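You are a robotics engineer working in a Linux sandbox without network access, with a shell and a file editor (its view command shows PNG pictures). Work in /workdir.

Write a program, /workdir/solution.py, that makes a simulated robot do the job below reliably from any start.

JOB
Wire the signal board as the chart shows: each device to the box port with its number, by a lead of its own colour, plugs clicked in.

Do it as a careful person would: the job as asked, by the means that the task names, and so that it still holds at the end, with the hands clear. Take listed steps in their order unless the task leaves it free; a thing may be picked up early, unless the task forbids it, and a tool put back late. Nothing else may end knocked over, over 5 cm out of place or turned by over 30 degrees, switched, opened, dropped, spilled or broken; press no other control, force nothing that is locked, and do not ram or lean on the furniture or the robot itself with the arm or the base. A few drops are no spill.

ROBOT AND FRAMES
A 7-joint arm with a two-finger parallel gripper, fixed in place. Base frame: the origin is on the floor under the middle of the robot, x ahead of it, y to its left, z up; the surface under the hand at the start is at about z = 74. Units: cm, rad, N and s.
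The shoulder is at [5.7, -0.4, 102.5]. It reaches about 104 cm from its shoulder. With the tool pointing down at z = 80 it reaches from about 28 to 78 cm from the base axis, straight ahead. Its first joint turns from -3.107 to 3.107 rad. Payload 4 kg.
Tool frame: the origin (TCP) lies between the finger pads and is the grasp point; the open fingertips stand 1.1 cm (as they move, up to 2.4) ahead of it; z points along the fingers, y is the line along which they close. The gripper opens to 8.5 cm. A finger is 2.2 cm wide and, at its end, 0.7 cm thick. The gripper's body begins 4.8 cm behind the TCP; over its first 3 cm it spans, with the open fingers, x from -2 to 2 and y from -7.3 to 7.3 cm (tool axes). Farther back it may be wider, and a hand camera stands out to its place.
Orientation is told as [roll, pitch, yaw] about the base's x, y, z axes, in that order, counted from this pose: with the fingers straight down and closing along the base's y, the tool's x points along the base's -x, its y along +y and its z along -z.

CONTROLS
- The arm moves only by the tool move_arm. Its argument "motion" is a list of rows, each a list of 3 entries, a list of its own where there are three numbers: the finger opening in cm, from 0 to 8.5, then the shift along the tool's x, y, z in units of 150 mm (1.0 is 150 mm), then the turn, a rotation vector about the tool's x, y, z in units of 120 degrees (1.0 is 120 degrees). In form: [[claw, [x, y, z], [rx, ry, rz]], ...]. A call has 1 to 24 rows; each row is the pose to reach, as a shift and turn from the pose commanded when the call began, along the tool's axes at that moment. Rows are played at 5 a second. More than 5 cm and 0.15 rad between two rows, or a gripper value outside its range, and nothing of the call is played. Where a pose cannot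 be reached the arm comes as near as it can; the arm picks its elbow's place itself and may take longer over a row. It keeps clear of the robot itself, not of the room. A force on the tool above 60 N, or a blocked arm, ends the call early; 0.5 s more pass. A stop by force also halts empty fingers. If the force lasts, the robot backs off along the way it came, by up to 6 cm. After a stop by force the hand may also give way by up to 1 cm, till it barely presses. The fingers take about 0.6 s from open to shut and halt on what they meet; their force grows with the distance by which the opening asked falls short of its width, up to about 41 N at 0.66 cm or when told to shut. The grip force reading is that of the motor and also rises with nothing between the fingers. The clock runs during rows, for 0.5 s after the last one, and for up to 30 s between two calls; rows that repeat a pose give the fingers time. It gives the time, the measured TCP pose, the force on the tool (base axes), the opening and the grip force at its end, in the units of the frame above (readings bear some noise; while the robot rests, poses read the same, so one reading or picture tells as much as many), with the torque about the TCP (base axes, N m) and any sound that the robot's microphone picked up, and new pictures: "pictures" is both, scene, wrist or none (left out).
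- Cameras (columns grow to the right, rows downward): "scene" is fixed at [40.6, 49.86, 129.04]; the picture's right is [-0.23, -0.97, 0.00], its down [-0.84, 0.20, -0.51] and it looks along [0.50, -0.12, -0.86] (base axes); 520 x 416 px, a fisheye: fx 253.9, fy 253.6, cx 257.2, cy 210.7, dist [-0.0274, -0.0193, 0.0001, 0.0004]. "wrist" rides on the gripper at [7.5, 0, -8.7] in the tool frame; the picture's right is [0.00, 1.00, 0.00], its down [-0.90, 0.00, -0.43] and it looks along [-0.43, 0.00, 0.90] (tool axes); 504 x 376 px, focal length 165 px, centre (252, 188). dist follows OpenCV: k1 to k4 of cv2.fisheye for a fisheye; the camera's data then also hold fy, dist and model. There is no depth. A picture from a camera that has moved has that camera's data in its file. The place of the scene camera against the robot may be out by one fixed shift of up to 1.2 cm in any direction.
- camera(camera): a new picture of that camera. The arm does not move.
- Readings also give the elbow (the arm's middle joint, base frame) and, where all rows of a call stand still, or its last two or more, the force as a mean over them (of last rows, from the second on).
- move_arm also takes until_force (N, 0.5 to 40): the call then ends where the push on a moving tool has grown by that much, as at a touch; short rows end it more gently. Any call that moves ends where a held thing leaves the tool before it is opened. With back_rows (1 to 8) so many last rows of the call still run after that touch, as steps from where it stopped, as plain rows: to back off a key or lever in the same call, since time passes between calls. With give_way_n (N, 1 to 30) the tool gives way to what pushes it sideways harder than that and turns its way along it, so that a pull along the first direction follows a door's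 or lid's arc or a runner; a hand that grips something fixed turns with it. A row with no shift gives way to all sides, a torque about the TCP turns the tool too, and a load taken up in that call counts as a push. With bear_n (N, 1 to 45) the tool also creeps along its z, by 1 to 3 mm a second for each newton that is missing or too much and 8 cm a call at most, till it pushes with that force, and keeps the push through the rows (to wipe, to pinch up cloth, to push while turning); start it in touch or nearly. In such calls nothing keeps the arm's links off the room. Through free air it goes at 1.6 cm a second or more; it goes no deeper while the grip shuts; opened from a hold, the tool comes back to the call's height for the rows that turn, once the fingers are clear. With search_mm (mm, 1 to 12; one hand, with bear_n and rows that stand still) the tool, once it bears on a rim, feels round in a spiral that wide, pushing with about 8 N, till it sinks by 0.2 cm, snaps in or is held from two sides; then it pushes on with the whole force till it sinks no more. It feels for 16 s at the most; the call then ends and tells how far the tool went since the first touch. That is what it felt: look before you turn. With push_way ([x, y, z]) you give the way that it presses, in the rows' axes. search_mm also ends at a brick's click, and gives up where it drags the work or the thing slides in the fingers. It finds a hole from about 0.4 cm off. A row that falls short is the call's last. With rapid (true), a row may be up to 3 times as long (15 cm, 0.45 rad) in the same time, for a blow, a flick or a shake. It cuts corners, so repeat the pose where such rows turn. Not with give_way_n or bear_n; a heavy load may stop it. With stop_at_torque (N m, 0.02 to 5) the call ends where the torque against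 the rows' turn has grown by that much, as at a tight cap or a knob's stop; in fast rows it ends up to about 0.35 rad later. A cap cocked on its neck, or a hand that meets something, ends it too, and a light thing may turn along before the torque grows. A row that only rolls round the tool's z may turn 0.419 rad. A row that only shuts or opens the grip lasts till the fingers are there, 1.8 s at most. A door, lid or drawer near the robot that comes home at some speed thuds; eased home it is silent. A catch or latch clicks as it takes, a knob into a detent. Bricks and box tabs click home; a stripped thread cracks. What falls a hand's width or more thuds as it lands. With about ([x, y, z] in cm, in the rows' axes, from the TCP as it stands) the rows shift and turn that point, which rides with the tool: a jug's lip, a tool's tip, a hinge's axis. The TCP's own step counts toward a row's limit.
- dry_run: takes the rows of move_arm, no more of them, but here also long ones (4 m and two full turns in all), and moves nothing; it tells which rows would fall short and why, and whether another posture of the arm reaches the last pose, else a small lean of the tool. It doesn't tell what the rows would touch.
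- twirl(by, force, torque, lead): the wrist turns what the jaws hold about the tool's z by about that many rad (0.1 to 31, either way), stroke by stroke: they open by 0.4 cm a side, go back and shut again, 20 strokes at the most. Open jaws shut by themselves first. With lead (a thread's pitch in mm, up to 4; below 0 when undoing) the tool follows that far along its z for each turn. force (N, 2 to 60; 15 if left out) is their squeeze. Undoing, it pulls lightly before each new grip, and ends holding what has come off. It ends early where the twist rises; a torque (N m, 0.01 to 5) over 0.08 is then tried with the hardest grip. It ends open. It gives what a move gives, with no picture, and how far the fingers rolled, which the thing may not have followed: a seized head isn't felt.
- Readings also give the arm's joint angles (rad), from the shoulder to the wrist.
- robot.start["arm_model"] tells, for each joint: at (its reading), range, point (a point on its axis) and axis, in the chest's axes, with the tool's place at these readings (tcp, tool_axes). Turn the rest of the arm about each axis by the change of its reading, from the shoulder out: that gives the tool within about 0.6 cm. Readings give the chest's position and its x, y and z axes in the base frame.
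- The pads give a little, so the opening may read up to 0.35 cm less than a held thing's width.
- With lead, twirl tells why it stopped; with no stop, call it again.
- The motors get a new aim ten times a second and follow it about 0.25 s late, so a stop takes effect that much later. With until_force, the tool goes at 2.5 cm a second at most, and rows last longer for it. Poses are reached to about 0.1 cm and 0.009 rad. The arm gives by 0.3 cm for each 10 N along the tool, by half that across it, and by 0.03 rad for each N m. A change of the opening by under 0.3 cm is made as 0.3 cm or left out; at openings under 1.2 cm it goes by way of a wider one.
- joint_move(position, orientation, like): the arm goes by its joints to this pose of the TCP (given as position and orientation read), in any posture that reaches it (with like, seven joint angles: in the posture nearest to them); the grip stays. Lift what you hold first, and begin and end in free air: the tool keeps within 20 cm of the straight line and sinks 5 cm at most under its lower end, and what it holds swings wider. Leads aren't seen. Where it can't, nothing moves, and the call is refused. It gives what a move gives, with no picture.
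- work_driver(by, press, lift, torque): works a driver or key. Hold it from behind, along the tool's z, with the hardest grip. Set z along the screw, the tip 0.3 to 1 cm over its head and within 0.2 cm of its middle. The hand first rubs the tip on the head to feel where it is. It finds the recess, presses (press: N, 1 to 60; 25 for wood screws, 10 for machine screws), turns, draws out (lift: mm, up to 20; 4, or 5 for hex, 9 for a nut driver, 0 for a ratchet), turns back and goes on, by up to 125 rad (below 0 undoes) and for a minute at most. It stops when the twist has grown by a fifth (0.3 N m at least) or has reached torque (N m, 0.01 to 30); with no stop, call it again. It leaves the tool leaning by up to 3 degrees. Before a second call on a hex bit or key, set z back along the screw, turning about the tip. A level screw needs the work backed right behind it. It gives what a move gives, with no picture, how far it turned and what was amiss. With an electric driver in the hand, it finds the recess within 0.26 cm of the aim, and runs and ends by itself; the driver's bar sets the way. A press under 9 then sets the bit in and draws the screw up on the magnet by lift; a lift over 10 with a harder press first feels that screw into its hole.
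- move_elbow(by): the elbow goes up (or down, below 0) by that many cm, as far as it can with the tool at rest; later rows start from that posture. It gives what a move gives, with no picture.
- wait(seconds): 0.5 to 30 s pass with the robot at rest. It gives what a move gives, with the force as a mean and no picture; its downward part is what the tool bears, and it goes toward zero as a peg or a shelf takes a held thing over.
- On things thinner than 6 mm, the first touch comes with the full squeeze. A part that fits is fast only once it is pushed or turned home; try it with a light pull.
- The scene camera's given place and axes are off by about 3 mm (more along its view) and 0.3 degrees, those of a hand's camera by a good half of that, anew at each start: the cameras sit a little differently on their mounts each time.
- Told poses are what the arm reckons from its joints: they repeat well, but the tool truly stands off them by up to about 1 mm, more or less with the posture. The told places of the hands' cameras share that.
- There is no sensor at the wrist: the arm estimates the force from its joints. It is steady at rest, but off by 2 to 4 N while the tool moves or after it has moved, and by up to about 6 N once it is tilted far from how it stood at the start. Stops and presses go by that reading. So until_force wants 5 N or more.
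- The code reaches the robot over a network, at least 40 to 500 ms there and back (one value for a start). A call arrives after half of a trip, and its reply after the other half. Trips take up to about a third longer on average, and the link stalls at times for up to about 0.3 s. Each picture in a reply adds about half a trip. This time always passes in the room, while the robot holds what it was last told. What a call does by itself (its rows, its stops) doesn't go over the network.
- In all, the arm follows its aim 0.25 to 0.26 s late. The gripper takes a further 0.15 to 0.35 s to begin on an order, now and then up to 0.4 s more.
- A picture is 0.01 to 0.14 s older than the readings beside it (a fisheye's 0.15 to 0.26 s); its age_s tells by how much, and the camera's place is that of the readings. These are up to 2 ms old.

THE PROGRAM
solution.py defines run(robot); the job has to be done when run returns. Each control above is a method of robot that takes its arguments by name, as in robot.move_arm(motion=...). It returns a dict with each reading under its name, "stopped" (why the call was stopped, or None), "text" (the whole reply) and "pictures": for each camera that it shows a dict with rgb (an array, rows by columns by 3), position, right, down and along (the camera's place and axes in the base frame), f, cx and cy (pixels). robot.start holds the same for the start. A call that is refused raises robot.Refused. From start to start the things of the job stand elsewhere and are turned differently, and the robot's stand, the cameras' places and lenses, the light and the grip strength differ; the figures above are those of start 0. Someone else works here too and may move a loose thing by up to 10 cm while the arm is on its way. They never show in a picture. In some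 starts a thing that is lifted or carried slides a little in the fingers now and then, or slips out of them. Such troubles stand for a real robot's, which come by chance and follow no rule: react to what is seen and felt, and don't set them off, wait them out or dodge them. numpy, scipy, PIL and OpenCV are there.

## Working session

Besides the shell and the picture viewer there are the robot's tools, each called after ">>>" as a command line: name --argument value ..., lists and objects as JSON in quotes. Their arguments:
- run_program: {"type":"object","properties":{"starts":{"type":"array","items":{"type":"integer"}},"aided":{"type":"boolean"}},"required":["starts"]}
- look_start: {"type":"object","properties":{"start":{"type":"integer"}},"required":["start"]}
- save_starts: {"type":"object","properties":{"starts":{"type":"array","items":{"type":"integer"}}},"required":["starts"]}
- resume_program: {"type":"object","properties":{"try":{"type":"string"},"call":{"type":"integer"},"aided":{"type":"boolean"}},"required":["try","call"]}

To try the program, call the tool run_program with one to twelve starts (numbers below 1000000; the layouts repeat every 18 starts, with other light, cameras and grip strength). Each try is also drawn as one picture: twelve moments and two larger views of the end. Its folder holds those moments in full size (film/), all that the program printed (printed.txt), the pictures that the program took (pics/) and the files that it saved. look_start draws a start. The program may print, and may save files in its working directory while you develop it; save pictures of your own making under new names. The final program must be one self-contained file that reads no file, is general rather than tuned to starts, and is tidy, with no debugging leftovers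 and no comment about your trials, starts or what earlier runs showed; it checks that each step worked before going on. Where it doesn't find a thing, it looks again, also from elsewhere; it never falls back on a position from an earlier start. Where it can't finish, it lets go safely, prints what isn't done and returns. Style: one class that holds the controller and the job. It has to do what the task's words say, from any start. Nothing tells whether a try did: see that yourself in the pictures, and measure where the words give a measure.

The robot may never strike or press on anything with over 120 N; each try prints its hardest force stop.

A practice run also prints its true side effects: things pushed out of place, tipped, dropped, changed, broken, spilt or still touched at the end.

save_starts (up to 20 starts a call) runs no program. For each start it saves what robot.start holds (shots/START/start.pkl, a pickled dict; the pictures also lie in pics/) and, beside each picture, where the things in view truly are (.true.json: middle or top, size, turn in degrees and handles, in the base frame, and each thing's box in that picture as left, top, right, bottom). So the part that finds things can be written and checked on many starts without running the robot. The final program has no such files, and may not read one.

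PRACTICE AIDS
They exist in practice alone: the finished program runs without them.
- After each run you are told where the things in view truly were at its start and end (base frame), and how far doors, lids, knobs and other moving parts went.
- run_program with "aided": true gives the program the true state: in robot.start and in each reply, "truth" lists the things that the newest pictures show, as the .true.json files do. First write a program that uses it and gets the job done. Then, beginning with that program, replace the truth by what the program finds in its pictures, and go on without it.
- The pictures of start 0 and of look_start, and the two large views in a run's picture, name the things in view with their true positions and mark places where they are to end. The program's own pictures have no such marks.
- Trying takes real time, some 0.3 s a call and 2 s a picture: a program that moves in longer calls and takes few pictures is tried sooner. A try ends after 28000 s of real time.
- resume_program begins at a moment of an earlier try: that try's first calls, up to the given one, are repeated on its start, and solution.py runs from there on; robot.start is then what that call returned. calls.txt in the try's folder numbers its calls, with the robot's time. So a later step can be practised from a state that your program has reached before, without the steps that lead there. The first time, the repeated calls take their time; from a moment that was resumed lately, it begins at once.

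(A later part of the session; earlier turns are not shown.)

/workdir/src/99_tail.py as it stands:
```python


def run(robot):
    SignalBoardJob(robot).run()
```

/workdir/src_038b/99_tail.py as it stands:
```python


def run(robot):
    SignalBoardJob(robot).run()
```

View /workdir/runs/047_start20/sheet.png

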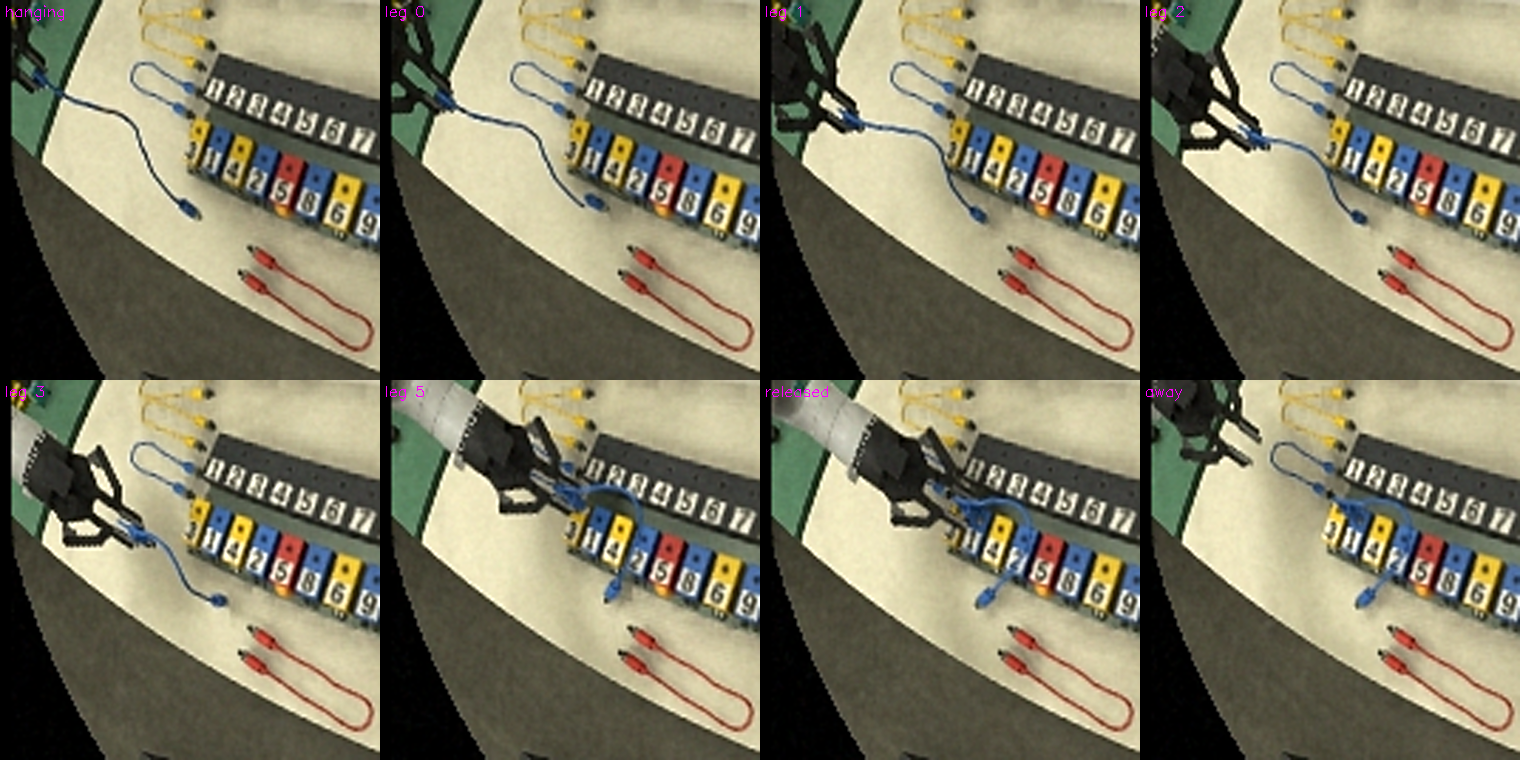

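```bash
cd /workdir && ls && wc -l src/* && cat build.sh && cat src/00_head* src/10_kin* src/20_motion*
```

```text
__pycache__
bn.py
build.sh
core.py
d_a.py
d_b.py
d_c.py
d_g.py
d_l.py
d_p.py
d_q.py
d_r.py
d_s.py
d_survey.py
d_t.py
d_u.py
d_v.py
d_w.py
d_x.py
d_z.py
dev_common.py
e1.py
e2.py
e3.py
e4.py
ed.py
fails.py
fall.py
geo.py
hv.py
lg.sh
lib.py
mk.sh
mkr.py
mkw.sh
off.py
pics
runs
sc.py
sheet.py
shots
shots.py
sm.py
sock.py
solution.py
src
src_036
src_038b
start0
t_cal.py
t_chk.py
t_chk2.py
t_chk3.py
t_ins.py
t_ins2.py
t_m.py
t_plug.py
t_reach.py
t_set.py
t_smoke.py
t_surv.py
v
view.py
zs.py
   189 src/00_head.py
   182 src/10_kin.py
   180 src/20_motion.py
    59 src/30_pictures.py
   170 src/40_board.py
   200 src/50_plugs.py
   296 src/60_grasp.py
   255 src/70_insert.py
   326 src/80_job.py
     4 src/99_tail.py
  1861 total
#!/bin/bash
# build.sh            -> final solution.py ; build.sh dev_file -> dev solution.py
cd /workdir
cat $(ls src/*.py | grep -v 99_) > core.py
if [ -z "$1" ]; then cat core.py src/99_tail.py > solution.py; else cat core.py dev_common.py "$1" > solution.py; fi
python3 -m py_compile solution.py
"""Wires the signal board: each device to the box port with its number.

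Lengths are in cm, angles in rad, forces in N.  The board's frame has its origin
in the socket of the middle device, u towards the box, v to the left and w up.
"""
from types import SimpleNamespace as Record

import cv2
import numpy as np
from scipy.ndimage import map_coordinates
from scipy.optimize import least_squares, linear_sum_assignment
from scipy.spatial.transform import Rotation

UP = np.array([0.0, 0.0, 1.0])
DOWN_AXES = np.diag([1.0, -1.0, -1.0])      # fingers down, camera on the far side
TOLD_AXES = np.diag([-1.0, 1.0, -1.0])      # the pose that orientations are told from

# The board, in its own frame.
SLOTS = 9
PITCH = 4.2
BOARD_HEIGHT = 4.0
PORT_U = 9.1
PORT_LABEL_U = 5.9
DEVICE_LABEL_U = -2.8
LABEL_SIZE = 2.7
DEVICE_SPAN = (-4.35, 1.6, 1.6)             # from u, to u, half width
BOX_SPAN = (4.25, 10.85, 19.0)
PLATE_SPAN = (-5.9, 11.2, 20.3)

# The chart, which leans back on its stand.
CHART_SIZE = (42.0, 29.7)
CHART_LEAN = np.radians(30)
CHART_TILES = (3.85, 9.5, 19.6)             # from, to along its slope, half width

# A plug along its axis, from the middle of its coloured barrel.
PLUG_RADIUS = 0.8
TIP = 3.1
PIN_LENGTH = 1.0
TAIL = -2.25
BARREL = ((-1.15, 0.8), (1.15, 0.8))        # both rims of each part: place, radius
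BOOT = ((TAIL, 0.3), (-1.15, 0.55))
NUT = ((1.15, 0.78), (2.1, 0.78))
PIN = ((2.1, 0.41), (TIP, 0.41))
CABLE = ((-4.0, 0.27), (TAIL, 0.27))
CABLE_PINCHED = 0.38                        # the opening that is read with a cable in the grip
COLOURS = ("yellow", "blue", "red")

# The hand, in the tool frame.
FINGER_END = 2.4
FINGER_HALF_WIDTH = 1.1
BITE = 0.62                                 # how far the fingers reach below a lying plug's axis
GRIP_PLACE = -0.1                           # where along the plug the pads pinch it
USUAL_HOLD = Record(centre=np.array([-0.4, 0.0, 1.85]), way=np.array([np.sin(0.7), 0.0, np.cos(0.7)]))
PADS = 32
# Ways to pinch a plug: the lean of the fingers against it, whether the camera is over its tail, and a cost.
STEEP = ((50, 0, 0.0), (54, 0, 0.1), (46, 0, 0.3), (42, 0, 0.6), (58, 0, 0.3), (62, 0, 0.6))
SHALLOW = ((-24, 1, 0.0), (-30, 1, 0.4), (-37, 1, 1.0), (50, 0, 2.0), (44, 0, 2.0), (38, 0, 2.2))
ROUGH = tuple((lean, flip, abs(lean) / 115) for lean in (0, -25, 25, 45, 55) for flip in (0, 1))
READY = 2.9                                 # opening that fits between the plugs of a pair


class Trouble(Exception):
    """A step did not work out; the message says which."""


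def unit(v):
    v = np.asarray(v, float)
    return v / np.maximum(np.linalg.norm(v, axis=-1, keepdims=True), 1e-9)


def length(v):
    return np.linalg.norm(v, axis=-1)


def wrap(angle):
    return (angle + np.pi) % (2 * np.pi) - np.pi


def level(heading):
    """The level unit vector with this heading."""
    return np.stack([np.cos(heading), np.sin(heading), np.zeros_like(heading)], -1)


def heading_of(v):
    return np.arctan2(v[..., 1], v[..., 0])


def grid(*choices):
    """All combinations of the choices, one array for each."""
    return [a.ravel() for a in np.meshgrid(*choices, indexing="ij")]


def ramp(x, low, high):
    return np.clip((x - low) / (high - low), 0.0, 1.0)


def turn(vector):
    return Rotation.from_rotvec(vector).as_matrix()


def turn_between(start, end):
    """The rotation vector, in base axes, that takes one set of axes to another."""
    return Rotation.from_matrix(end @ np.swapaxes(start, -1, -2)).as_rotvec()


def attitude(angles):
    """Tool axes from [heading of the camera's side, lean of the fingers towards it, roll]."""
    angles = np.asarray(angles, float) * [1, -1, 1]
    flat = Rotation.from_euler("ZYX", angles.reshape(-1, 3)).as_matrix() @ DOWN_AXES
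    return flat.reshape(angles.shape[:-1] + (3, 3))


def angles_of(axes):
    return Rotation.from_matrix(axes @ DOWN_AXES).as_euler("ZYX") * [1, -1, 1]


def axes_from(z, x):
    """Tool axes with this z, and x as near to the given one as it can be."""
    z = unit(z)
    x = unit(x - z * np.dot(x, z))
    return np.column_stack([x, np.cross(z, x), z])


def segment_distance(points, a, b):
    share = np.clip((points - a) @ (b - a) / max(np.dot(b - a, b - a), 1e-9), 0, 1)
    return length(points - a - share[..., None] * (b - a))


def box_distance(points, low, high):
    out = np.maximum(np.asarray(low) - points, points - np.asarray(high))
    return length(np.maximum(out, 0)) + np.minimum(out.max(-1), 0)


def sample(image, pixels):
    """Interpolated values of an image at an array of (column, row) positions."""
    flat = np.asarray(pixels, np.float32).reshape(-1, 2)
    count = len(flat)
    flat = np.concatenate([flat, np.zeros((1024 - count % 1024, 2), np.float32)]).reshape(-1, 1024, 2)
    values = cv2.remap(image, flat, None, cv2.INTER_LINEAR, borderMode=cv2.BORDER_CONSTANT)
    return values.reshape((-1,) + image.shape[2:])[:count].reshape(pixels.shape[:-1] + image.shape[2:])


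def correlate(image, pattern, floor):
    """Normalised correlation that stays near zero where the image varies by less than the floor."""
    pattern = (pattern - pattern.mean()) / (pattern.std() * pattern.size)
    window = np.full(pattern.shape, 1 / pattern.size, np.float32)
    mean, square = (cv2.matchTemplate(i, window, cv2.TM_CCORR) for i in (image, image * image))
    spread = np.sqrt(np.maximum(square - mean * mean, 0) + floor ** 2)
    return cv2.matchTemplate(image, pattern.astype(np.float32), cv2.TM_CCORR) / spread


def peak(score):
    """Row and column of the highest value, to a fraction (None at the border), and that value."""
    row, column = np.unravel_index(np.argmax(score), score.shape)
    top = score[row, column]
    if not (0 < row < score.shape[0] - 1 and 0 < column < score.shape[1] - 1):
        return None, top
    before = np.array([score[row - 1, column], score[row, column - 1]])
    after = np.array([score[row + 1, column], score[row, column + 1]])
    return np.array([row, column]) + (after - before) / (2 * (2 * top - before - after) + 1e-9), top


class SignalBoardJob:
    """The arm's controller and the wiring job."""

    def __init__(self, robot):
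        self.robot = robot
        self.board = None
        self.chart = None
        self.table = 74.0
        self.edge = -np.inf
        self.white = np.ones(3, np.float32)
        self.wires = []
        self.sweep = 1
        self.seated = set()
        self.loose = []
        self.stale = []
        self.misses = []
        self.held = None
        self.ground = self.clutter = None
        self.thicket = Record(sockets=set(), depth=None)
        self.clicked = self.popped = False
        self.idle = 0.0
        self.note(robot.start)
        self.aim = (self.position, self.axes)
        self.opening = min(8.5, robot.start["grip_width"])
        self.read_arm_model(robot.start)
        self.read_camera_mount(robot.start["pictures"]["wrist"])

    # ------------------------------------------------------------ kinematics

    def read_arm_model(self, start):
        model = start["arm_model"]
        chest, origin = np.array(start["chest axes"]).T, np.array(start["chest position"])
        axis = unit(model["axis"]) @ chest.T
        cross = np.array([np.cross(np.eye(3), a) for a in axis])
        low, high = np.array(model["range"]).T
        self.arm = Record(
            zero=np.array(model["at"]), low=low, high=high, axis=axis,
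            cross=cross, cross2=cross @ cross,
            point=np.array(model["point"]) @ chest.T + origin,
            tcp=chest @ model["tcp"] + origin, axes=chest @ np.array(model["tool_axes"]).T)

    def forward(self, joints):
        """TCP, tool axes, joint points and joint axes for each row of joint angles."""
        arm, count = self.arm, len(joints)
        change = joints - arm.zero
        steps = (np.eye(3) + np.sin(change)[..., None, None] * arm.cross
                 + (1 - np.cos(change))[..., None, None] * arm.cross2)
        rotation, shift = np.tile(np.eye(3), (count, 1, 1)), np.zeros((count, 3))
        points, axes = np.zeros((count, 7, 3)), np.zeros((count, 7, 3))
        for i in range(7):
            points[:, i] = rotation @ arm.point[i] + shift
            axes[:, i] = rotation @ arm.axis[i]
            rotation = rotation @ steps[:, i]
            shift = points[:, i] - rotation @ arm.point[i]
        return rotation @ arm.tcp + shift, rotation @ arm.axes, points, axes

    def approach_joints(self, joints, positions, axes, rounds, margin=0.02, relax=0.0):
        """Least-motion steps towards the poses, as the arm makes them; gives joints and misses."""
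        low, high = self.arm.low + margin, self.arm.high - margin
        for done in range(rounds + 1):
            tcp, tool, points, joint_axes = self.forward(joints)
            error = np.hstack([(positions - tcp) / 30, turn_between(tool, axes)])
            miss = length(error)
            if done == rounds:
                return joints, miss
            error *= np.minimum(1, 0.4 / np.maximum(miss, 1e-9))[:, None]
            swing = np.cross(joint_axes, tcp[:, None] - points) / 30
            jacobian = np.concatenate([swing, joint_axes], 2).transpose(0, 2, 1)
            wish = np.zeros_like(joints)
            if done < rounds - 4:
                wish[:, 2] = -relax * joints[:, 2]
            free = np.ones_like(joints)
            for _ in range(2):
                usable = jacobian * free[:, None]
                rest = error - (usable @ wish[..., None])[..., 0]
                gram = usable @ usable.transpose(0, 2, 1) + 1e-3 * np.eye(6)
                step = wish * free + (usable.transpose(0, 2, 1) @ np.linalg.solve(gram, rest[..., None]))[..., 0]
                blocked = ((joints + step < low) | (joints + step > high)) & (free > 0)
                if not blocked.any():
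                    break
                free[blocked] = 0
            joints = np.clip(joints + step, low, high)

    def postures(self, positions, axes):
        """Elbow-up joint angles for each pose, and how awkward they are (inf: out of reach)."""
        away = positions - self.arm.point[0]
        azimuth = np.arctan2(away[:, 1], away[:, 0])
        seeds = np.tile([0.0, 0.7, 0.0, 1.3, 0.0, 1.1, 0.0], (len(positions), 1))
        seeds[:, 0] = azimuth
        seeds[:, 6] = np.clip(wrap(angles_of(axes)[:, 0] - azimuth), -2.6, 2.6)
        joints, miss = self.approach_joints(seeds, positions, axes, 26, margin=0.06, relax=0.3)
        return joints, np.where(miss < 0.003, self.awkwardness(joints), np.inf)

    def awkwardness(self, joints):
        """Grows near joint limits, with a straight wrist or elbow, and with the elbow aside."""
        room = np.minimum(joints - self.arm.low, self.arm.high - joints)
        return (ramp(room, 0.4, 0.0).sum(-1) + 2 * ramp(np.abs(joints[..., 5]), 0.45, 0.1)
                + 1.5 * ramp(joints[..., 3], 0.55, 0.15) + 0.5 * joints[..., 2] ** 2)

    @staticmethod
    def is_flipped(joints):
        """Whether the wrist is turned over and bent the other way."""
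        return (joints[..., 5] < 0) & (np.abs(joints[..., 4]) > np.pi / 2)

    def follow(self, joints, positions, axes):
        """Joint angles along paths (path, step, ...) and whether the arm can keep to each."""
        joints = np.array(np.broadcast_to(joints, (len(positions), 7)))
        track, sound = [], np.ones(len(positions), bool)
        for step in range(positions.shape[1]):
            after, miss = self.approach_joints(joints, positions[:, step], axes[:, step], 3)
            sound &= (miss < 0.006) & (np.abs(after - joints).max(1) < 0.9)
            track.append(after)
            joints = after
        return np.stack(track, 1), sound

    # ------------------------------------------------------------- clearance

    @staticmethod
    def hand_balls(opening):
        """Balls (x, y, z, radius) that fill the hand; the first PADS of them are the finger pads."""
        half, pads, rest = opening / 2, [], []
        end = FINGER_END - 1.3 * (opening / 8.5) ** 3
        for side in (-1, 1):
            for x in (-0.8, 0.0, 0.8):
                for z, radius in ((0.33, 0.35), (1.1, 0.42), (2.0, 0.46), (3.0, 0.5)):
                    pads.append((x * (1.1 - radius) / 0.8, side * (half + radius), end - z, radius))
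            pads += [(x, side * (half + y), end, 0) for x in (-FINGER_HALF_WIDTH, FINGER_HALF_WIDTH) for y in (0, 0.6)]
            knuckle = 5.3 + 0.17 * half
            for x in (-0.6, 0.6):
                rest.append((x, side * (half + 0.7), end - 4.5, 0.8))
                for share in (0.0, 0.33, 0.67, 1.0):
                    y = half + 2.3 + share * (knuckle - half - 2.3)
                    rest.append((x, side * y, end - 5.1 - 4.4 * share, 0.85))
            rest += [(x, side * (0.5 * half + 0.8), z, 0.8) for x in (-1.1, 1.1) for z in (-4.0, -5.8)]
            rest += [(0, side * 2.4, -8.8, 2.1), (0, side * 0.8, -7.0, 2.0)]
            rest += [(-4.6, side * 0.8, z, 1.35) for z in (-10.1, -12.0)]
            rest += [(6.9, side * y, -16.0, 1.8) for y in (1.0, 3.0)]
        rest += [(0, 0, z, 3.9) for z in (-13.0, -16.5, -20.0, -24.0)]
        rest += [(1.6, 0, -1.5, 1.3), (0, 0, -30.0, 5.2), (8.7, 0, -10.5, 1.95), (5.5, 0, -12.2, 1.0)]
        return np.array(pads + rest)

    def hand_at(self, positions, axes, opening, with_plug=True):
        balls = self.hand_balls(opening)
        if self.held is not None and with_plug:
            balls = np.vstack([balls] + [[*(self.held.centre + s * self.held.way), 0.5] for s in (1.5, TIP - 0.5)])
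        return positions[..., None, :] + balls[:, :3] @ np.swapaxes(axes, -1, -2), balls[:, 3]

    def to_board(self, points):
        return (points - self.board.origin) @ self.board.axes

    def from_board(self, points):
        return self.board.origin + np.asarray(points, float) @ self.board.axes.T

    def fixture_gap(self, points):
        """Distance to the board, the plugs in it, the chart and the benches next door."""
        if self.board is None:
            return points[..., 2] - self.table - 10
        local = self.to_board(points)
        gap = np.maximum(64 - np.abs(local[..., 1]), local[..., 2] - 12)
        row = (DEVICE_SPAN[0], DEVICE_SPAN[1], PITCH * (SLOTS - 1) / 2 + DEVICE_SPAN[2])
        fittings = (DEVICE_SPAN[0] - 1.4, DEVICE_SPAN[0], row[2])
        for (near, far, half), top in ((row, 0), (BOX_SPAN, 0), (fittings, -0.7), (PLATE_SPAN, -3.4)):
            gap = np.minimum(gap, box_distance(local, (near, -half, -9), (far, half, top)))
        for socket in self.seated:
            u, v, _ = self.socket_local(socket)
            aside = np.hypot(local[..., 0] - u, local[..., 1] - v)
            for top, radius in ((2.6, PLUG_RADIUS), (3.9, 0.4)):
                gap = np.minimum(gap, np.hypot(aside, np.maximum(local[..., 2] - top, 0)) - radius)
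        if self.chart is not None:
            on_chart = (points - self.chart.origin) @ self.chart.axes
            gap = np.minimum(gap, box_distance(on_chart, self.chart.low, self.chart.high))
        return gap

    def arm_gap(self, joints):
        """Least distance of the forearm from the table and the fixtures."""
        points = self.forward(joints.reshape(-1, 7))[2]
        shares = np.linspace(0, 1, 4)[:, None]
        forearm = points[:, None, 3] * (1 - shares) + points[:, None, 5] * shares
        gap = np.minimum(self.fixture_gap(forearm), forearm[..., 2] - self.table - 4)
        return (gap.min(1) - 5.5).reshape(joints.shape[:-1])

    def tangle(self, points, radii):
        """How deep balls reach into the space that the plugged leads take up."""
        if not self.seated:
            return np.zeros(points.shape[:-1])
        corner = np.array([-12.0, -38.0, -5.0])
        if self.thicket.sockets != self.seated:
            cells = corner + np.moveaxis(np.indices((39, 77, 31)), 0, -1)
            depth = np.full(cells.shape[:-1], -9.0)
            for centre, reach in self.arches():
                depth = np.maximum(depth, reach - length(cells - centre))
            self.thicket = Record(sockets=set(self.seated), depth=depth)
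        cells = np.moveaxis(self.to_board(points) - corner, -1, 0)
        return np.maximum(radii + map_coordinates(self.thicket.depth, cells, order=1, cval=-9.0), 0)

    def arches(self):
        """Balls, in the board's frame, along the courses that plugged leads take: upright or fallen towards the finished side."""
        for wire in self.wires:
            ends = [self.socket_local(socket) for socket in (wire.device, wire.port) if socket in self.seated]
            for end in ends:
                yield end + 5.5 * UP, 1.5
            if len(ends) == 2:
                span = ends[1] - ends[0]
                aside = unit(self.sweep * unit(np.cross(UP, span)) + [0.35, 0, 0])
                for lean, angle in zip(*grid([0.1, 0.8, 1.5], np.linspace(0.15, np.pi - 0.15, 11))):
                    rise = np.sin(angle)
                    foot = ends[0] + span * (1 - np.cos(angle)) / 2 + (3.5 + 2.5 * np.sqrt(rise)) * UP
                    yield foot + 9.5 * rise ** 2 * (np.cos(lean) * UP + np.sin(lean) * aside), 0.6 + 1.8 * rise ** 2

    # ---------------------------------------------------------------- motion

    def note(self, reply):
        self.reply = reply
        self.clicked |= "snap" in str(reply.get("heard"))
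        self.popped |= "pop" in str(reply.get("heard"))
        self.position = np.array(reply["position"], float)
        self.axes = Rotation.from_euler("xyz", reply["orientation"]).as_matrix() @ TOLD_AXES
        self.joints = np.array(reply["joint angles"], float)

    def play(self, poses, opening=None, **options):
        """Plays poses as rows; False where the arm was stopped or fell short."""
        if opening is not None:
            self.opening = opening
        for first in range(0, len(poses), 24):
            position, axes = self.aim
            chunk = poses[first:first + 24]
            rows = [[float(self.opening), (axes.T @ (p - position) / 15).tolist(),
                     (axes.T @ turn_between(axes, a) / np.radians(120)).tolist()] for p, a in chunk]
            try:
                self.note(self.robot.move_arm(motion=rows, **options))
            except self.robot.Refused as refusal:
                raise Trouble("a move was refused: %s" % refusal) from None
            if self.reply["stopped"] or "out of reach" in self.reply["text"]:
                self.aim = (self.position, self.axes)
                return False
            self.aim = chunk[-1]
        return True

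    def line(self, position, axes=None, step=3.0, start=None):
        """Poses along a straight line from the commanded pose."""
        from_position, from_axes = self.aim if start is None else start
        vector = np.zeros(3) if axes is None else turn_between(from_axes, axes)
        count = int(max(1, np.ceil(length(position - from_position) / step), np.ceil(length(vector) / 0.13)))
        return [(from_position + (position - from_position) * k / count, turn(vector * k / count) @ from_axes)
                for k in range(1, count + 1)]

    def glide(self, position, axes=None, step=3.0, rest=0, **options):
        poses = self.line(position, axes, step)
        return self.play(poses + poses[-1:] * rest, **options)

    def grip(self, opening):
        self.play([self.aim] * 3, opening=opening)
        return self.reply["grip_width"]

    def station(self, position, axes):
        """A pose as [x, y, z, heading, lean, roll], its heading unwound as the last joint needs it."""
        angles = angles_of(axes)
        away = position - self.arm.point[0]
        azimuth = np.arctan2(away[1], away[0])
        angles[0] = azimuth + wrap(angles[0] - azimuth)
        return np.concatenate([position, angles])

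    def here(self):
        station = self.station(*self.aim)
        azimuth = np.arctan2(station[1] - self.arm.point[0, 1], station[0] - self.arm.point[0, 0])
        station[3] += 2 * np.pi * np.round((azimuth + self.joints[6] - station[3]) / (2 * np.pi))
        return station

    @staticmethod
    def spread(stations, count=None, step=4.5):
        """Evenly timed stations along a chain of them, at the speed that rows allow."""
        stations = np.array(stations)
        legs = np.diff(stations, axis=0)
        rows = np.maximum(length(legs[:, :3]) / step, (length(legs[:, 3:5]) + np.abs(legs[:, 5])) / 0.14) + 1e-6
        if count is None:
            rows = np.ceil(rows - 1e-3) + 1e-6
            count = max(1, int(rows.sum()))
        clock = np.concatenate([[0], np.cumsum(rows)])
        times = np.linspace(0, clock[-1], count + 1)[1:]
        return np.column_stack([np.interp(times, clock, column) for column in stations.T]), clock[-1]

    def rate_routes(self, chains, joints, count=28):
        """Cost of each chain of stations (inf: not possible) and the joint angles at its end."""
        spread = [self.spread(chain, count) for chain in chains]
        stations = np.array([s for s, _ in spread])
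        axes = attitude(stations[..., 3:])
        track, sound = self.follow(joints, stations[..., :3], axes)
        cost = np.full(len(chains), np.inf)
        if sound.any():
            points, radii = self.hand_at(stations[sound, :, :3], axes[sound], min(self.opening, READY))
            gap = (np.minimum(self.fixture_gap(points), points[..., 2] - self.table - 0.5) - radii).min(2)
            allowed = np.minimum(1.5, np.minimum(gap[:, :1], gap[:, -1:]) - 0.3)
            clear = (gap > np.maximum(allowed, 0)).all(1) & (self.arm_gap(track[sound]) > 1).all(1)
            rows = np.array([r for _, r in spread])[sound]
            brush = self.tangle(points, radii).max(2).mean(1) * rows
            awkward = self.awkwardness(track[sound])
            flips = 60 * self.is_flipped(track[sound, -1]) + 12 * ramp(np.abs(track[sound, :, 5]).min(1), 0.3, 0.1)
            cost[sound] = np.where(clear, rows + 8 * brush + 4 * awkward.max(1) + 6 * awkward[:, -1] + flips, np.inf)
        return cost, track[:, -1]

    def raised(self, station, height, pull, upright):
        """The station at that height, drawn towards the robot and stood more upright."""
        out = station.copy()
        out[2] = max(station[2], self.table + height)
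        out[:2] -= pull * unit(station[:2] - self.arm.point[0, :2])
        out[4:] *= 1 - upright
        return out

    def eased(self, station, amount):
        """The station with the hand's body leaning towards the robot, the more the farther off it is."""
        away = station[:2] - self.arm.point[0, :2]
        angle = heading_of(away) - station[3]
        return station + amount * ramp(length(away), 45, 62) * np.array([0, 0, 0, 0, np.cos(angle), np.sin(angle)])

    def routes(self, start, goal):
        """Chains of stations that lead from start to goal, directly or over the top."""
        chains = [[start, goal]]
        for height in (12, 20, 28):
            for pull in (0, 10, 20):
                for upright in (0, 1):
                    ends = [self.raised(s, height, pull * ramp(length(s[:2]), 40, 60), upright) for s in (start, goal)]
                    chains.append([start, ends[0], ends[1], goal])
                    chains.append([start, (ends[0] + ends[1]) / 2, goal])
        return chains

    def play_stations(self, chain, rest=0, step=3.5):
        """Plays a chain of stations; with a plug in hand, smoothed so that its lead does not swing."""
        if self.held is None:
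            parts = [self.spread(chain)[0]]
        else:
            stations = np.vstack([chain[0], self.spread(chain, step=step)[0]])
            cuts = np.linspace(0, len(stations) - 1, int(np.ceil((len(stations) - 1) / 19)) + 1).astype(int)
            parts = [sum(stations[np.clip(np.arange(a + 1, b + 5) - lag, a, b)] for lag in range(5)) / 5
                     for a, b in zip(cuts, cuts[1:])]
        parts[-1] = np.vstack([parts[-1]] + [parts[-1][-1:]] * rest)
        return all(self.play(list(zip(part[:, :3], attitude(part[:, 3:])))) for part in parts)

    def swing(self, position, axes, joints):
        """A joint move in free air to a pose in the given posture."""
        orientation = Rotation.from_matrix(axes @ TOLD_AXES).as_euler("xyz")
        try:
            self.note(self.robot.joint_move(position=position.tolist(), orientation=orientation.tolist(),
                                            like=joints.tolist()))
        except self.robot.Refused:
            return False
        self.aim = (self.position, self.axes)
        return not self.reply["stopped"]

    def raise_elbow(self):
        try:
            self.note(self.robot.move_elbow(by=30))
        except self.robot.Refused:
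            return
        self.aim = (self.position, self.axes)

    def take_route(self, plan, rest=1, step=3.5):
        """Plays the best of the chains that plan(here) offers; False if none is possible."""
        if self.held is None and self.is_flipped(self.joints):
            self.take_ready_posture()
        for attempt in range(2):
            chains, extra = plan(self.here())
            cost, ends = self.rate_routes(chains, self.joints)
            best = int(np.argmin(cost + extra))
            drifted = attempt == 0 and abs(self.joints[2]) > 0.5 and abs(ends[best, 2]) > 0.8
            if np.isfinite(cost[best]) and not drifted:
                if self.play_stations(chains[best], rest, step):
                    self.aim = (self.position, self.axes)
                    return True
                if self.reply["stopped"]:
                    raise Trouble("the hand was stopped on its way: " + self.reply["stopped"])
            self.raise_elbow()
        return False

    def travel(self, position, axes, rest=1):
        """Moves the hand through free air to a pose; False if there is no way."""
        return self.take_route(lambda here: (self.routes(here, self.station(position, axes)), 0), rest)

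    def take_ready_posture(self):
        """Brings the arm, from any posture, to the elbow-up one with the camera on the far side."""
        if self.position[2] < self.table + 28:
            self.glide(self.raised(self.here(), 30, 12 * ramp(length(self.position[:2]), 55, 80), 0)[:3])
        for position in (np.array([42.0, 0.5 * self.position[1], self.table + 32]), self.position + 4 * UP):
            for heading in (0.0, np.sign(self.joints[6]) * 1.5):
                axes = attitude([heading, 0.2, 0])
                joints, awkward = self.postures(position[None], axes[None])
                if np.isfinite(awkward[0]) and self.swing(position, axes, joints[0]):
                    return
        self.raise_elbow()
```

```bash
cd /workdir && cat src/30_pictures* src/40_board*
```

```text
    # -------------------------------------------------------------- pictures

    def read_camera_mount(self, picture):
        axes = np.column_stack([picture["right"], picture["down"], picture["along"]])
        self.mount = Record(position=self.axes.T @ (picture["position"] - self.position),
                            axes=Rotation.from_matrix(self.axes.T @ axes).as_matrix())

    def shoot(self):
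        """A wrist picture with the tool's pose and a mask of what the hand does not hide."""
        reply = self.robot.camera(camera="wrist")
        if "position" in reply:
            self.note(reply)
        picture = reply["pictures"]["wrist"]
        rgb = np.asarray(picture["rgb"], np.float32)
        rows, columns = np.indices(rgb.shape[:2])
        free = rows < picture["cy"] + 4 + 0.6 * np.maximum(np.abs(columns - picture["cx"]) - 50, 0)
        return Record(rgb=rgb, free=free.astype(np.float32), f=picture["f"], tcp=self.position, tool=self.axes, tints={},
                      centre=np.array([picture["cx"], picture["cy"]]) - 0.5)

    def eye(self, shot, mount=None):
        mount = mount or self.mount
        return shot.tcp + shot.tool @ mount.position, shot.tool @ mount.axes

    def project(self, shot, points, mount=None):
        position, axes = self.eye(shot, mount)
        local = (points - position) @ axes
        return shot.centre + shot.f * local[..., :2] / np.maximum(local[..., 2:], 1e-3)

    def rays(self, shot, pixels):
        flat = (pixels - shot.centre) / shot.f
        return unit(np.concatenate([flat, np.ones_like(flat[..., :1])], -1) @ self.eye(shot)[1].T)

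    def look(self, target, distance, heading, lean=0.0, strict=1.0):
        """Takes a picture of a point from about this distance and attitude; None if it can't."""
        shots = self.look_from([target], distance, heading, lean, strict)
        return shots and shots[0]

    def look_from(self, targets, distance, heading, lean, strict):
        """Takes a picture of each point, all in one attitude; None if it can't."""
        wishes = np.column_stack(grid([0, -0.5, 0.5, -1.0, 1.0, -1.6, 1.6], [0, 0.25, 0.5, 0.75, -0.25],
                                      [0, -0.25, 0.25, -0.5, 0.5], [0, 4, 9]))
        axes = attitude(np.array([heading, lean, 0]) + wishes[:, :3])
        offsets = -(distance + wishes[:, 3:]) * axes[:, :, 2] - axes @ self.mount.position
        cost = strict * np.abs(wishes) @ [1.2, 3.0, 3.0, 0.25]
        order = np.argsort(cost)
        for batch in (order[:60], order):
            total = cost[batch] + np.max([self.pose_cost(target + offsets[batch], axes[batch], READY, margin=2.0)
                                          for target in targets], 0)
            if total.min() < cost[batch].max() + 1:
                break
        for k in batch[np.argsort(total)[:min(3, np.isfinite(total).sum())]]:
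            shots = []
            for target in targets:
                if self.travel(target + offsets[k], axes[k], rest=2):
                    shots.append(self.shoot())
            if len(shots) == len(targets):
                return shots
        return None

    # ----------------------------------------------------------------- board

    @staticmethod
    def slot_v(slot):
        return PITCH * ((SLOTS - 1) / 2 - slot)

    def socket_local(self, socket):
        row, slot = socket
        return np.array([PORT_U if row == "port" else 0.0, self.slot_v(slot), 0.0])

    def socket_point(self, socket):
        return self.from_board(self.socket_local(socket))

    def saturation(self, rgb):
        rgb = rgb / self.white
        return (rgb.max(-1) - rgb.min(-1)) / (rgb.max(-1) + 10)

    def read_white(self, shot):
        """Takes the tint of the bright table as the neutral colour."""
        pixels = shot.rgb[shot.free > 0]
        tint = np.median(pixels[pixels.mean(1) >= np.percentile(pixels.mean(1), 70)], axis=0)
        self.white = tint / tint.mean()

    def spot_board(self, shot):
        """Rough board pose from one picture, by matching its pattern from above; None if unseen."""
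        scale = 3.0
        u, v = np.meshgrid(np.arange(-6, 12, 1 / scale), np.arange(-21, 21, 1 / scale), indexing="ij")
        across = np.abs((v + PITCH / 2) % PITCH - PITCH / 2)
        in_row = np.abs(v) < PITCH * SLOTS / 2
        device = in_row & (across < DEVICE_SPAN[2]) & (u > DEVICE_SPAN[0]) & (u < DEVICE_SPAN[1])
        label = in_row & (across < LABEL_SIZE / 2) & (
            np.minimum(np.abs(u - PORT_LABEL_U), np.abs(u - DEVICE_LABEL_U)) < LABEL_SIZE / 2)
        box = in_row & (u > BOX_SPAN[0]) & (u < BOX_SPAN[1])
        grey = np.where(label, 0.7, np.where(box, 0.15, np.where(device, 0.5, np.where(in_row, 0.45, 0.8))))
        patterns = [cv2.GaussianBlur(p.astype(np.float32), (0, 0), 1) for p in (grey, device & ~label)]
        a, b = np.meshgrid(np.arange(-38, 38, 1 / scale), np.arange(-55, 55, 1 / scale), indexing="ij")
        images = (shot.rgb.mean(-1) * shot.free / 255, self.saturation(shot.rgb) * shot.free)
        best = (0.9, None)
        for height in self.table + BOARD_HEIGHT + np.array([0.0, -2.0, 2.0]):
            for heading in np.radians(np.arange(-30, 31, 2)):
                axes = turn(heading * UP)
                points = np.array([60.0, 0, height]) + np.stack([a, b, 0 * a], -1) @ axes.T
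                pixels = self.project(shot, points)
                score = sum(correlate(sample(image, pixels), pattern, 0.04) for image, pattern in zip(images, patterns))
                peak = np.unravel_index(np.argmax(score), score.shape)
                if score[peak] > best[0]:
                    best = (score[peak], Record(origin=points[peak] + axes @ [6, 21, 0], axes=axes))
        return best[1]

    def patch(self, shot, image, centre, half, scale):
        """The image as seen from above on a square of the board's top, far side up."""
        steps = np.arange(half * scale, -half * scale - 1, -1) / scale
        u, v = np.meshgrid(steps, steps, indexing="ij")
        return sample(image, self.project(shot, self.from_board(centre + np.stack([u, v, 0 * u], -1))))

    def sight_marks(self, shot, search):
        """Pairs of a board point and its pixel, for the labels and holes that show clearly."""
        scale, pairs = 20, []
        pale = 1 - self.saturation(shot.rgb)
        bright = shot.rgb.mean(-1) / np.percentile(shot.rgb, 95)
        steps = np.arange(-34, 35) / scale
        u, v = np.meshgrid(steps, steps)
        inset, radius = LABEL_SIZE / 2 - np.maximum(np.abs(u), np.abs(v)), np.hypot(u, v)[16:-16, 16:-16]
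        square, disc = (edge * np.exp(-(edge / 0.16) ** 2) for edge in (inset, 0.5 - radius))
        ring = (1 - ((radius - 0.47) / 0.15) ** 2) * np.exp(-0.5 * ((radius - 0.47) / 0.15) ** 2)
        for row, image, pattern, floor in ((PORT_LABEL_U, bright, square, 0.1), (DEVICE_LABEL_U, pale, square, 0.1),
                                           (0.0, pale, disc, 0.1), (PORT_U, bright, ring, 0.02)):
            for slot in range(SLOTS):
                point, half = np.array([row, self.slot_v(slot), 0]), len(pattern) // 2 / scale + search
                if self.patch(shot, shot.free, point, half, 2).min() < 0.9:
                    continue
                score = correlate(self.patch(shot, image, point, half, scale), pattern, floor)
                offset, height = peak(score)
                if offset is not None and height > 0.1:
                    seen = point + np.append(len(score) // 2 - offset, 0) / scale
                    pairs.append((point, self.project(shot, self.from_board(seen))))
        return pairs

    def feel_height(self):
        """The height of the box's top, by a light touch of the shut fingers; None if there is none."""
        spot = self.from_board([PORT_U - 1.2, self.slot_v(3.5), 0]) + FINGER_END * UP
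        axes = attitude([heading_of(spot), 0.0, 0.0])
        self.opening = 1.3
        felt = None
        if self.travel(spot + 2.0 * UP, axes, rest=2):
            self.glide(spot + 0.8 * UP, rest=1)
            if not self.glide(spot - 1.2 * UP, step=0.15, until_force=6):
                felt = self.position[2] - FINGER_END
            self.glide(spot + 5 * UP, opening=READY)
        return felt

    def calibrate(self, shots, height):
        """Fits the board's pose and the camera's mount to the marks in these pictures and the felt height."""
        mount, board, change = self.mount, self.board, np.zeros(10)

        def misfit(change, views):
            self.mount = Record(position=mount.position + mount.axes @ change[:3], axes=mount.axes @ turn(change[3:6]))
            self.board = Record(origin=board.origin + change[6:9], axes=turn(change[9] * UP) @ board.axes)
            errors = [(self.project(shot, self.from_board(points)) - pixels).ravel() for shot, points, pixels in views]
            errors.append(np.full(9, 0.0 if height is None else (self.board.origin[2] - height) / 0.06))
            return np.concatenate([np.concatenate(errors) / 0.8, change[:3] / [0.15, 0.15, 0.35], change[3:6] / 0.002])

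        for search in (1.1, 0.4):
            sighted = [(shot, self.sight_marks(shot, search)) for shot in shots]
            views = [(shot, *map(np.array, zip(*pairs))) for shot, pairs in sighted if pairs]
            if sum(len(points) for _, points, _ in views) < 50:
                return False
            change = least_squares(misfit, change, loss="soft_l1", args=(views,)).x
            errors = misfit(change, views)
        self.table = self.board.origin[2] - BOARD_HEIGHT
        return np.median(np.abs(errors)) < 0.7

    def find_chart(self, shot):
        """Places the chart, as an obstacle, by its row of coloured tiles."""
        image = self.saturation(shot.rgb) * shot.free
        slope, width = np.arange(0.5, 13, 0.5), np.arange(-60, 60, 0.5)
        tiles = np.outer((slope > CHART_TILES[0]) & (slope < CHART_TILES[1]),
                         np.abs(np.arange(-22, 22.1, 0.5)) < CHART_TILES[2]).astype(np.float32)
        distances, best = np.arange(14, 56, 0.7), 0.5
        for heading in np.radians(np.arange(-40, 41, 2.5)):
            axes = self.board.axes @ turn(heading * UP) @ turn([0, CHART_LEAN, 0])
            feet = self.from_board([0, 0, -BOARD_HEIGHT]) + np.outer(distances, np.cross(axes[:, 1], UP))
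            points = feet[:, None, None] + slope[:, None, None] * axes[:, 2] + width[:, None] * axes[:, 1]
            strips = sample(image, self.project(shot, points)).reshape(-1, len(width))
            score = correlate(strips, tiles, 0.1)[::len(slope)]
            row, column = np.unravel_index(np.argmax(score), score.shape)
            if score[row, column] > best:
                best = score[row, column]
                self.chart = Record(origin=feet[row] + (width[column] + 22) * axes[:, 1], axes=axes,
                                    low=(-0.8, -CHART_SIZE[0] / 2 - 1, -12), high=(16, CHART_SIZE[0] / 2 + 1, CHART_SIZE[1] + 1))
        return best > 0.5

    def find_edge(self, shot):
        """Notes where the table's front edge runs."""
        u, v = np.meshgrid(np.arange(PLATE_SPAN[0] - 1, -45, -0.25), np.arange(-40, 40, 0.5), indexing="ij")
        pixels = self.project(shot, self.from_board(np.stack([u, v, 0 * u - BOARD_HEIGHT], -1)))
        colour = np.median(sample(shot.rgb, pixels), axis=1)
        near = np.median(colour[:20], axis=0)
        beyond = np.abs(colour - near).mean(1) > 0.3 * near.mean()
        self.edge = u[np.argmax(beyond) if beyond.any() else -1, 0]

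    def read_wiring(self, shots):
        """One wire for each device: its socket, the port with the same number and its colour."""
        likeness, votes, tints = np.zeros((SLOTS, SLOTS)), np.zeros((SLOTS, SLOTS)), np.zeros((SLOTS, len(COLOURS)))
        for shot in shots:
            def label(row, slot, half):
                point = np.array([row, self.slot_v(slot), 0])
                if self.patch(shot, shot.free, point, LABEL_SIZE / 2, 4).min() > 0.9:
                    return self.patch(shot, shot.rgb.mean(-1), point, half, 10)
                return None

            ports = [label(PORT_LABEL_U, slot, 1.0) for slot in range(SLOTS)]
            for slot in range(SLOTS):
                device = label(DEVICE_LABEL_U, slot, 1.2)
                if device is None:
                    continue
                top = self.from_board([[-0.9, self.slot_v(slot) + side, 0] for side in (-0.9, 0.9)])
                tints[slot] += [sample(self.tint(shot, colour), self.project(shot, top)).sum() for colour in COLOURS]
                for number, port in enumerate(ports):
                    if port is not None:
                        likeness[slot, number] += correlate(device, port, 2.0).max()
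                        votes[slot, number] += 1
        likeness /= np.maximum(votes, 1)
        numbers = linear_sum_assignment(-likeness)[1]
        if likeness[np.arange(SLOTS), numbers].min() < 0.75 or tints.max(1).min() < 1:
            return None
        return [Record(device=("device", slot), port=("port", int(number)), colour=COLOURS[np.argmax(tints[slot])],
                       end=None, bend=0, inwards=0.0, others=[], styles=STEEP, moves=0, steps=0)
                for slot, number in enumerate(numbers)]
```

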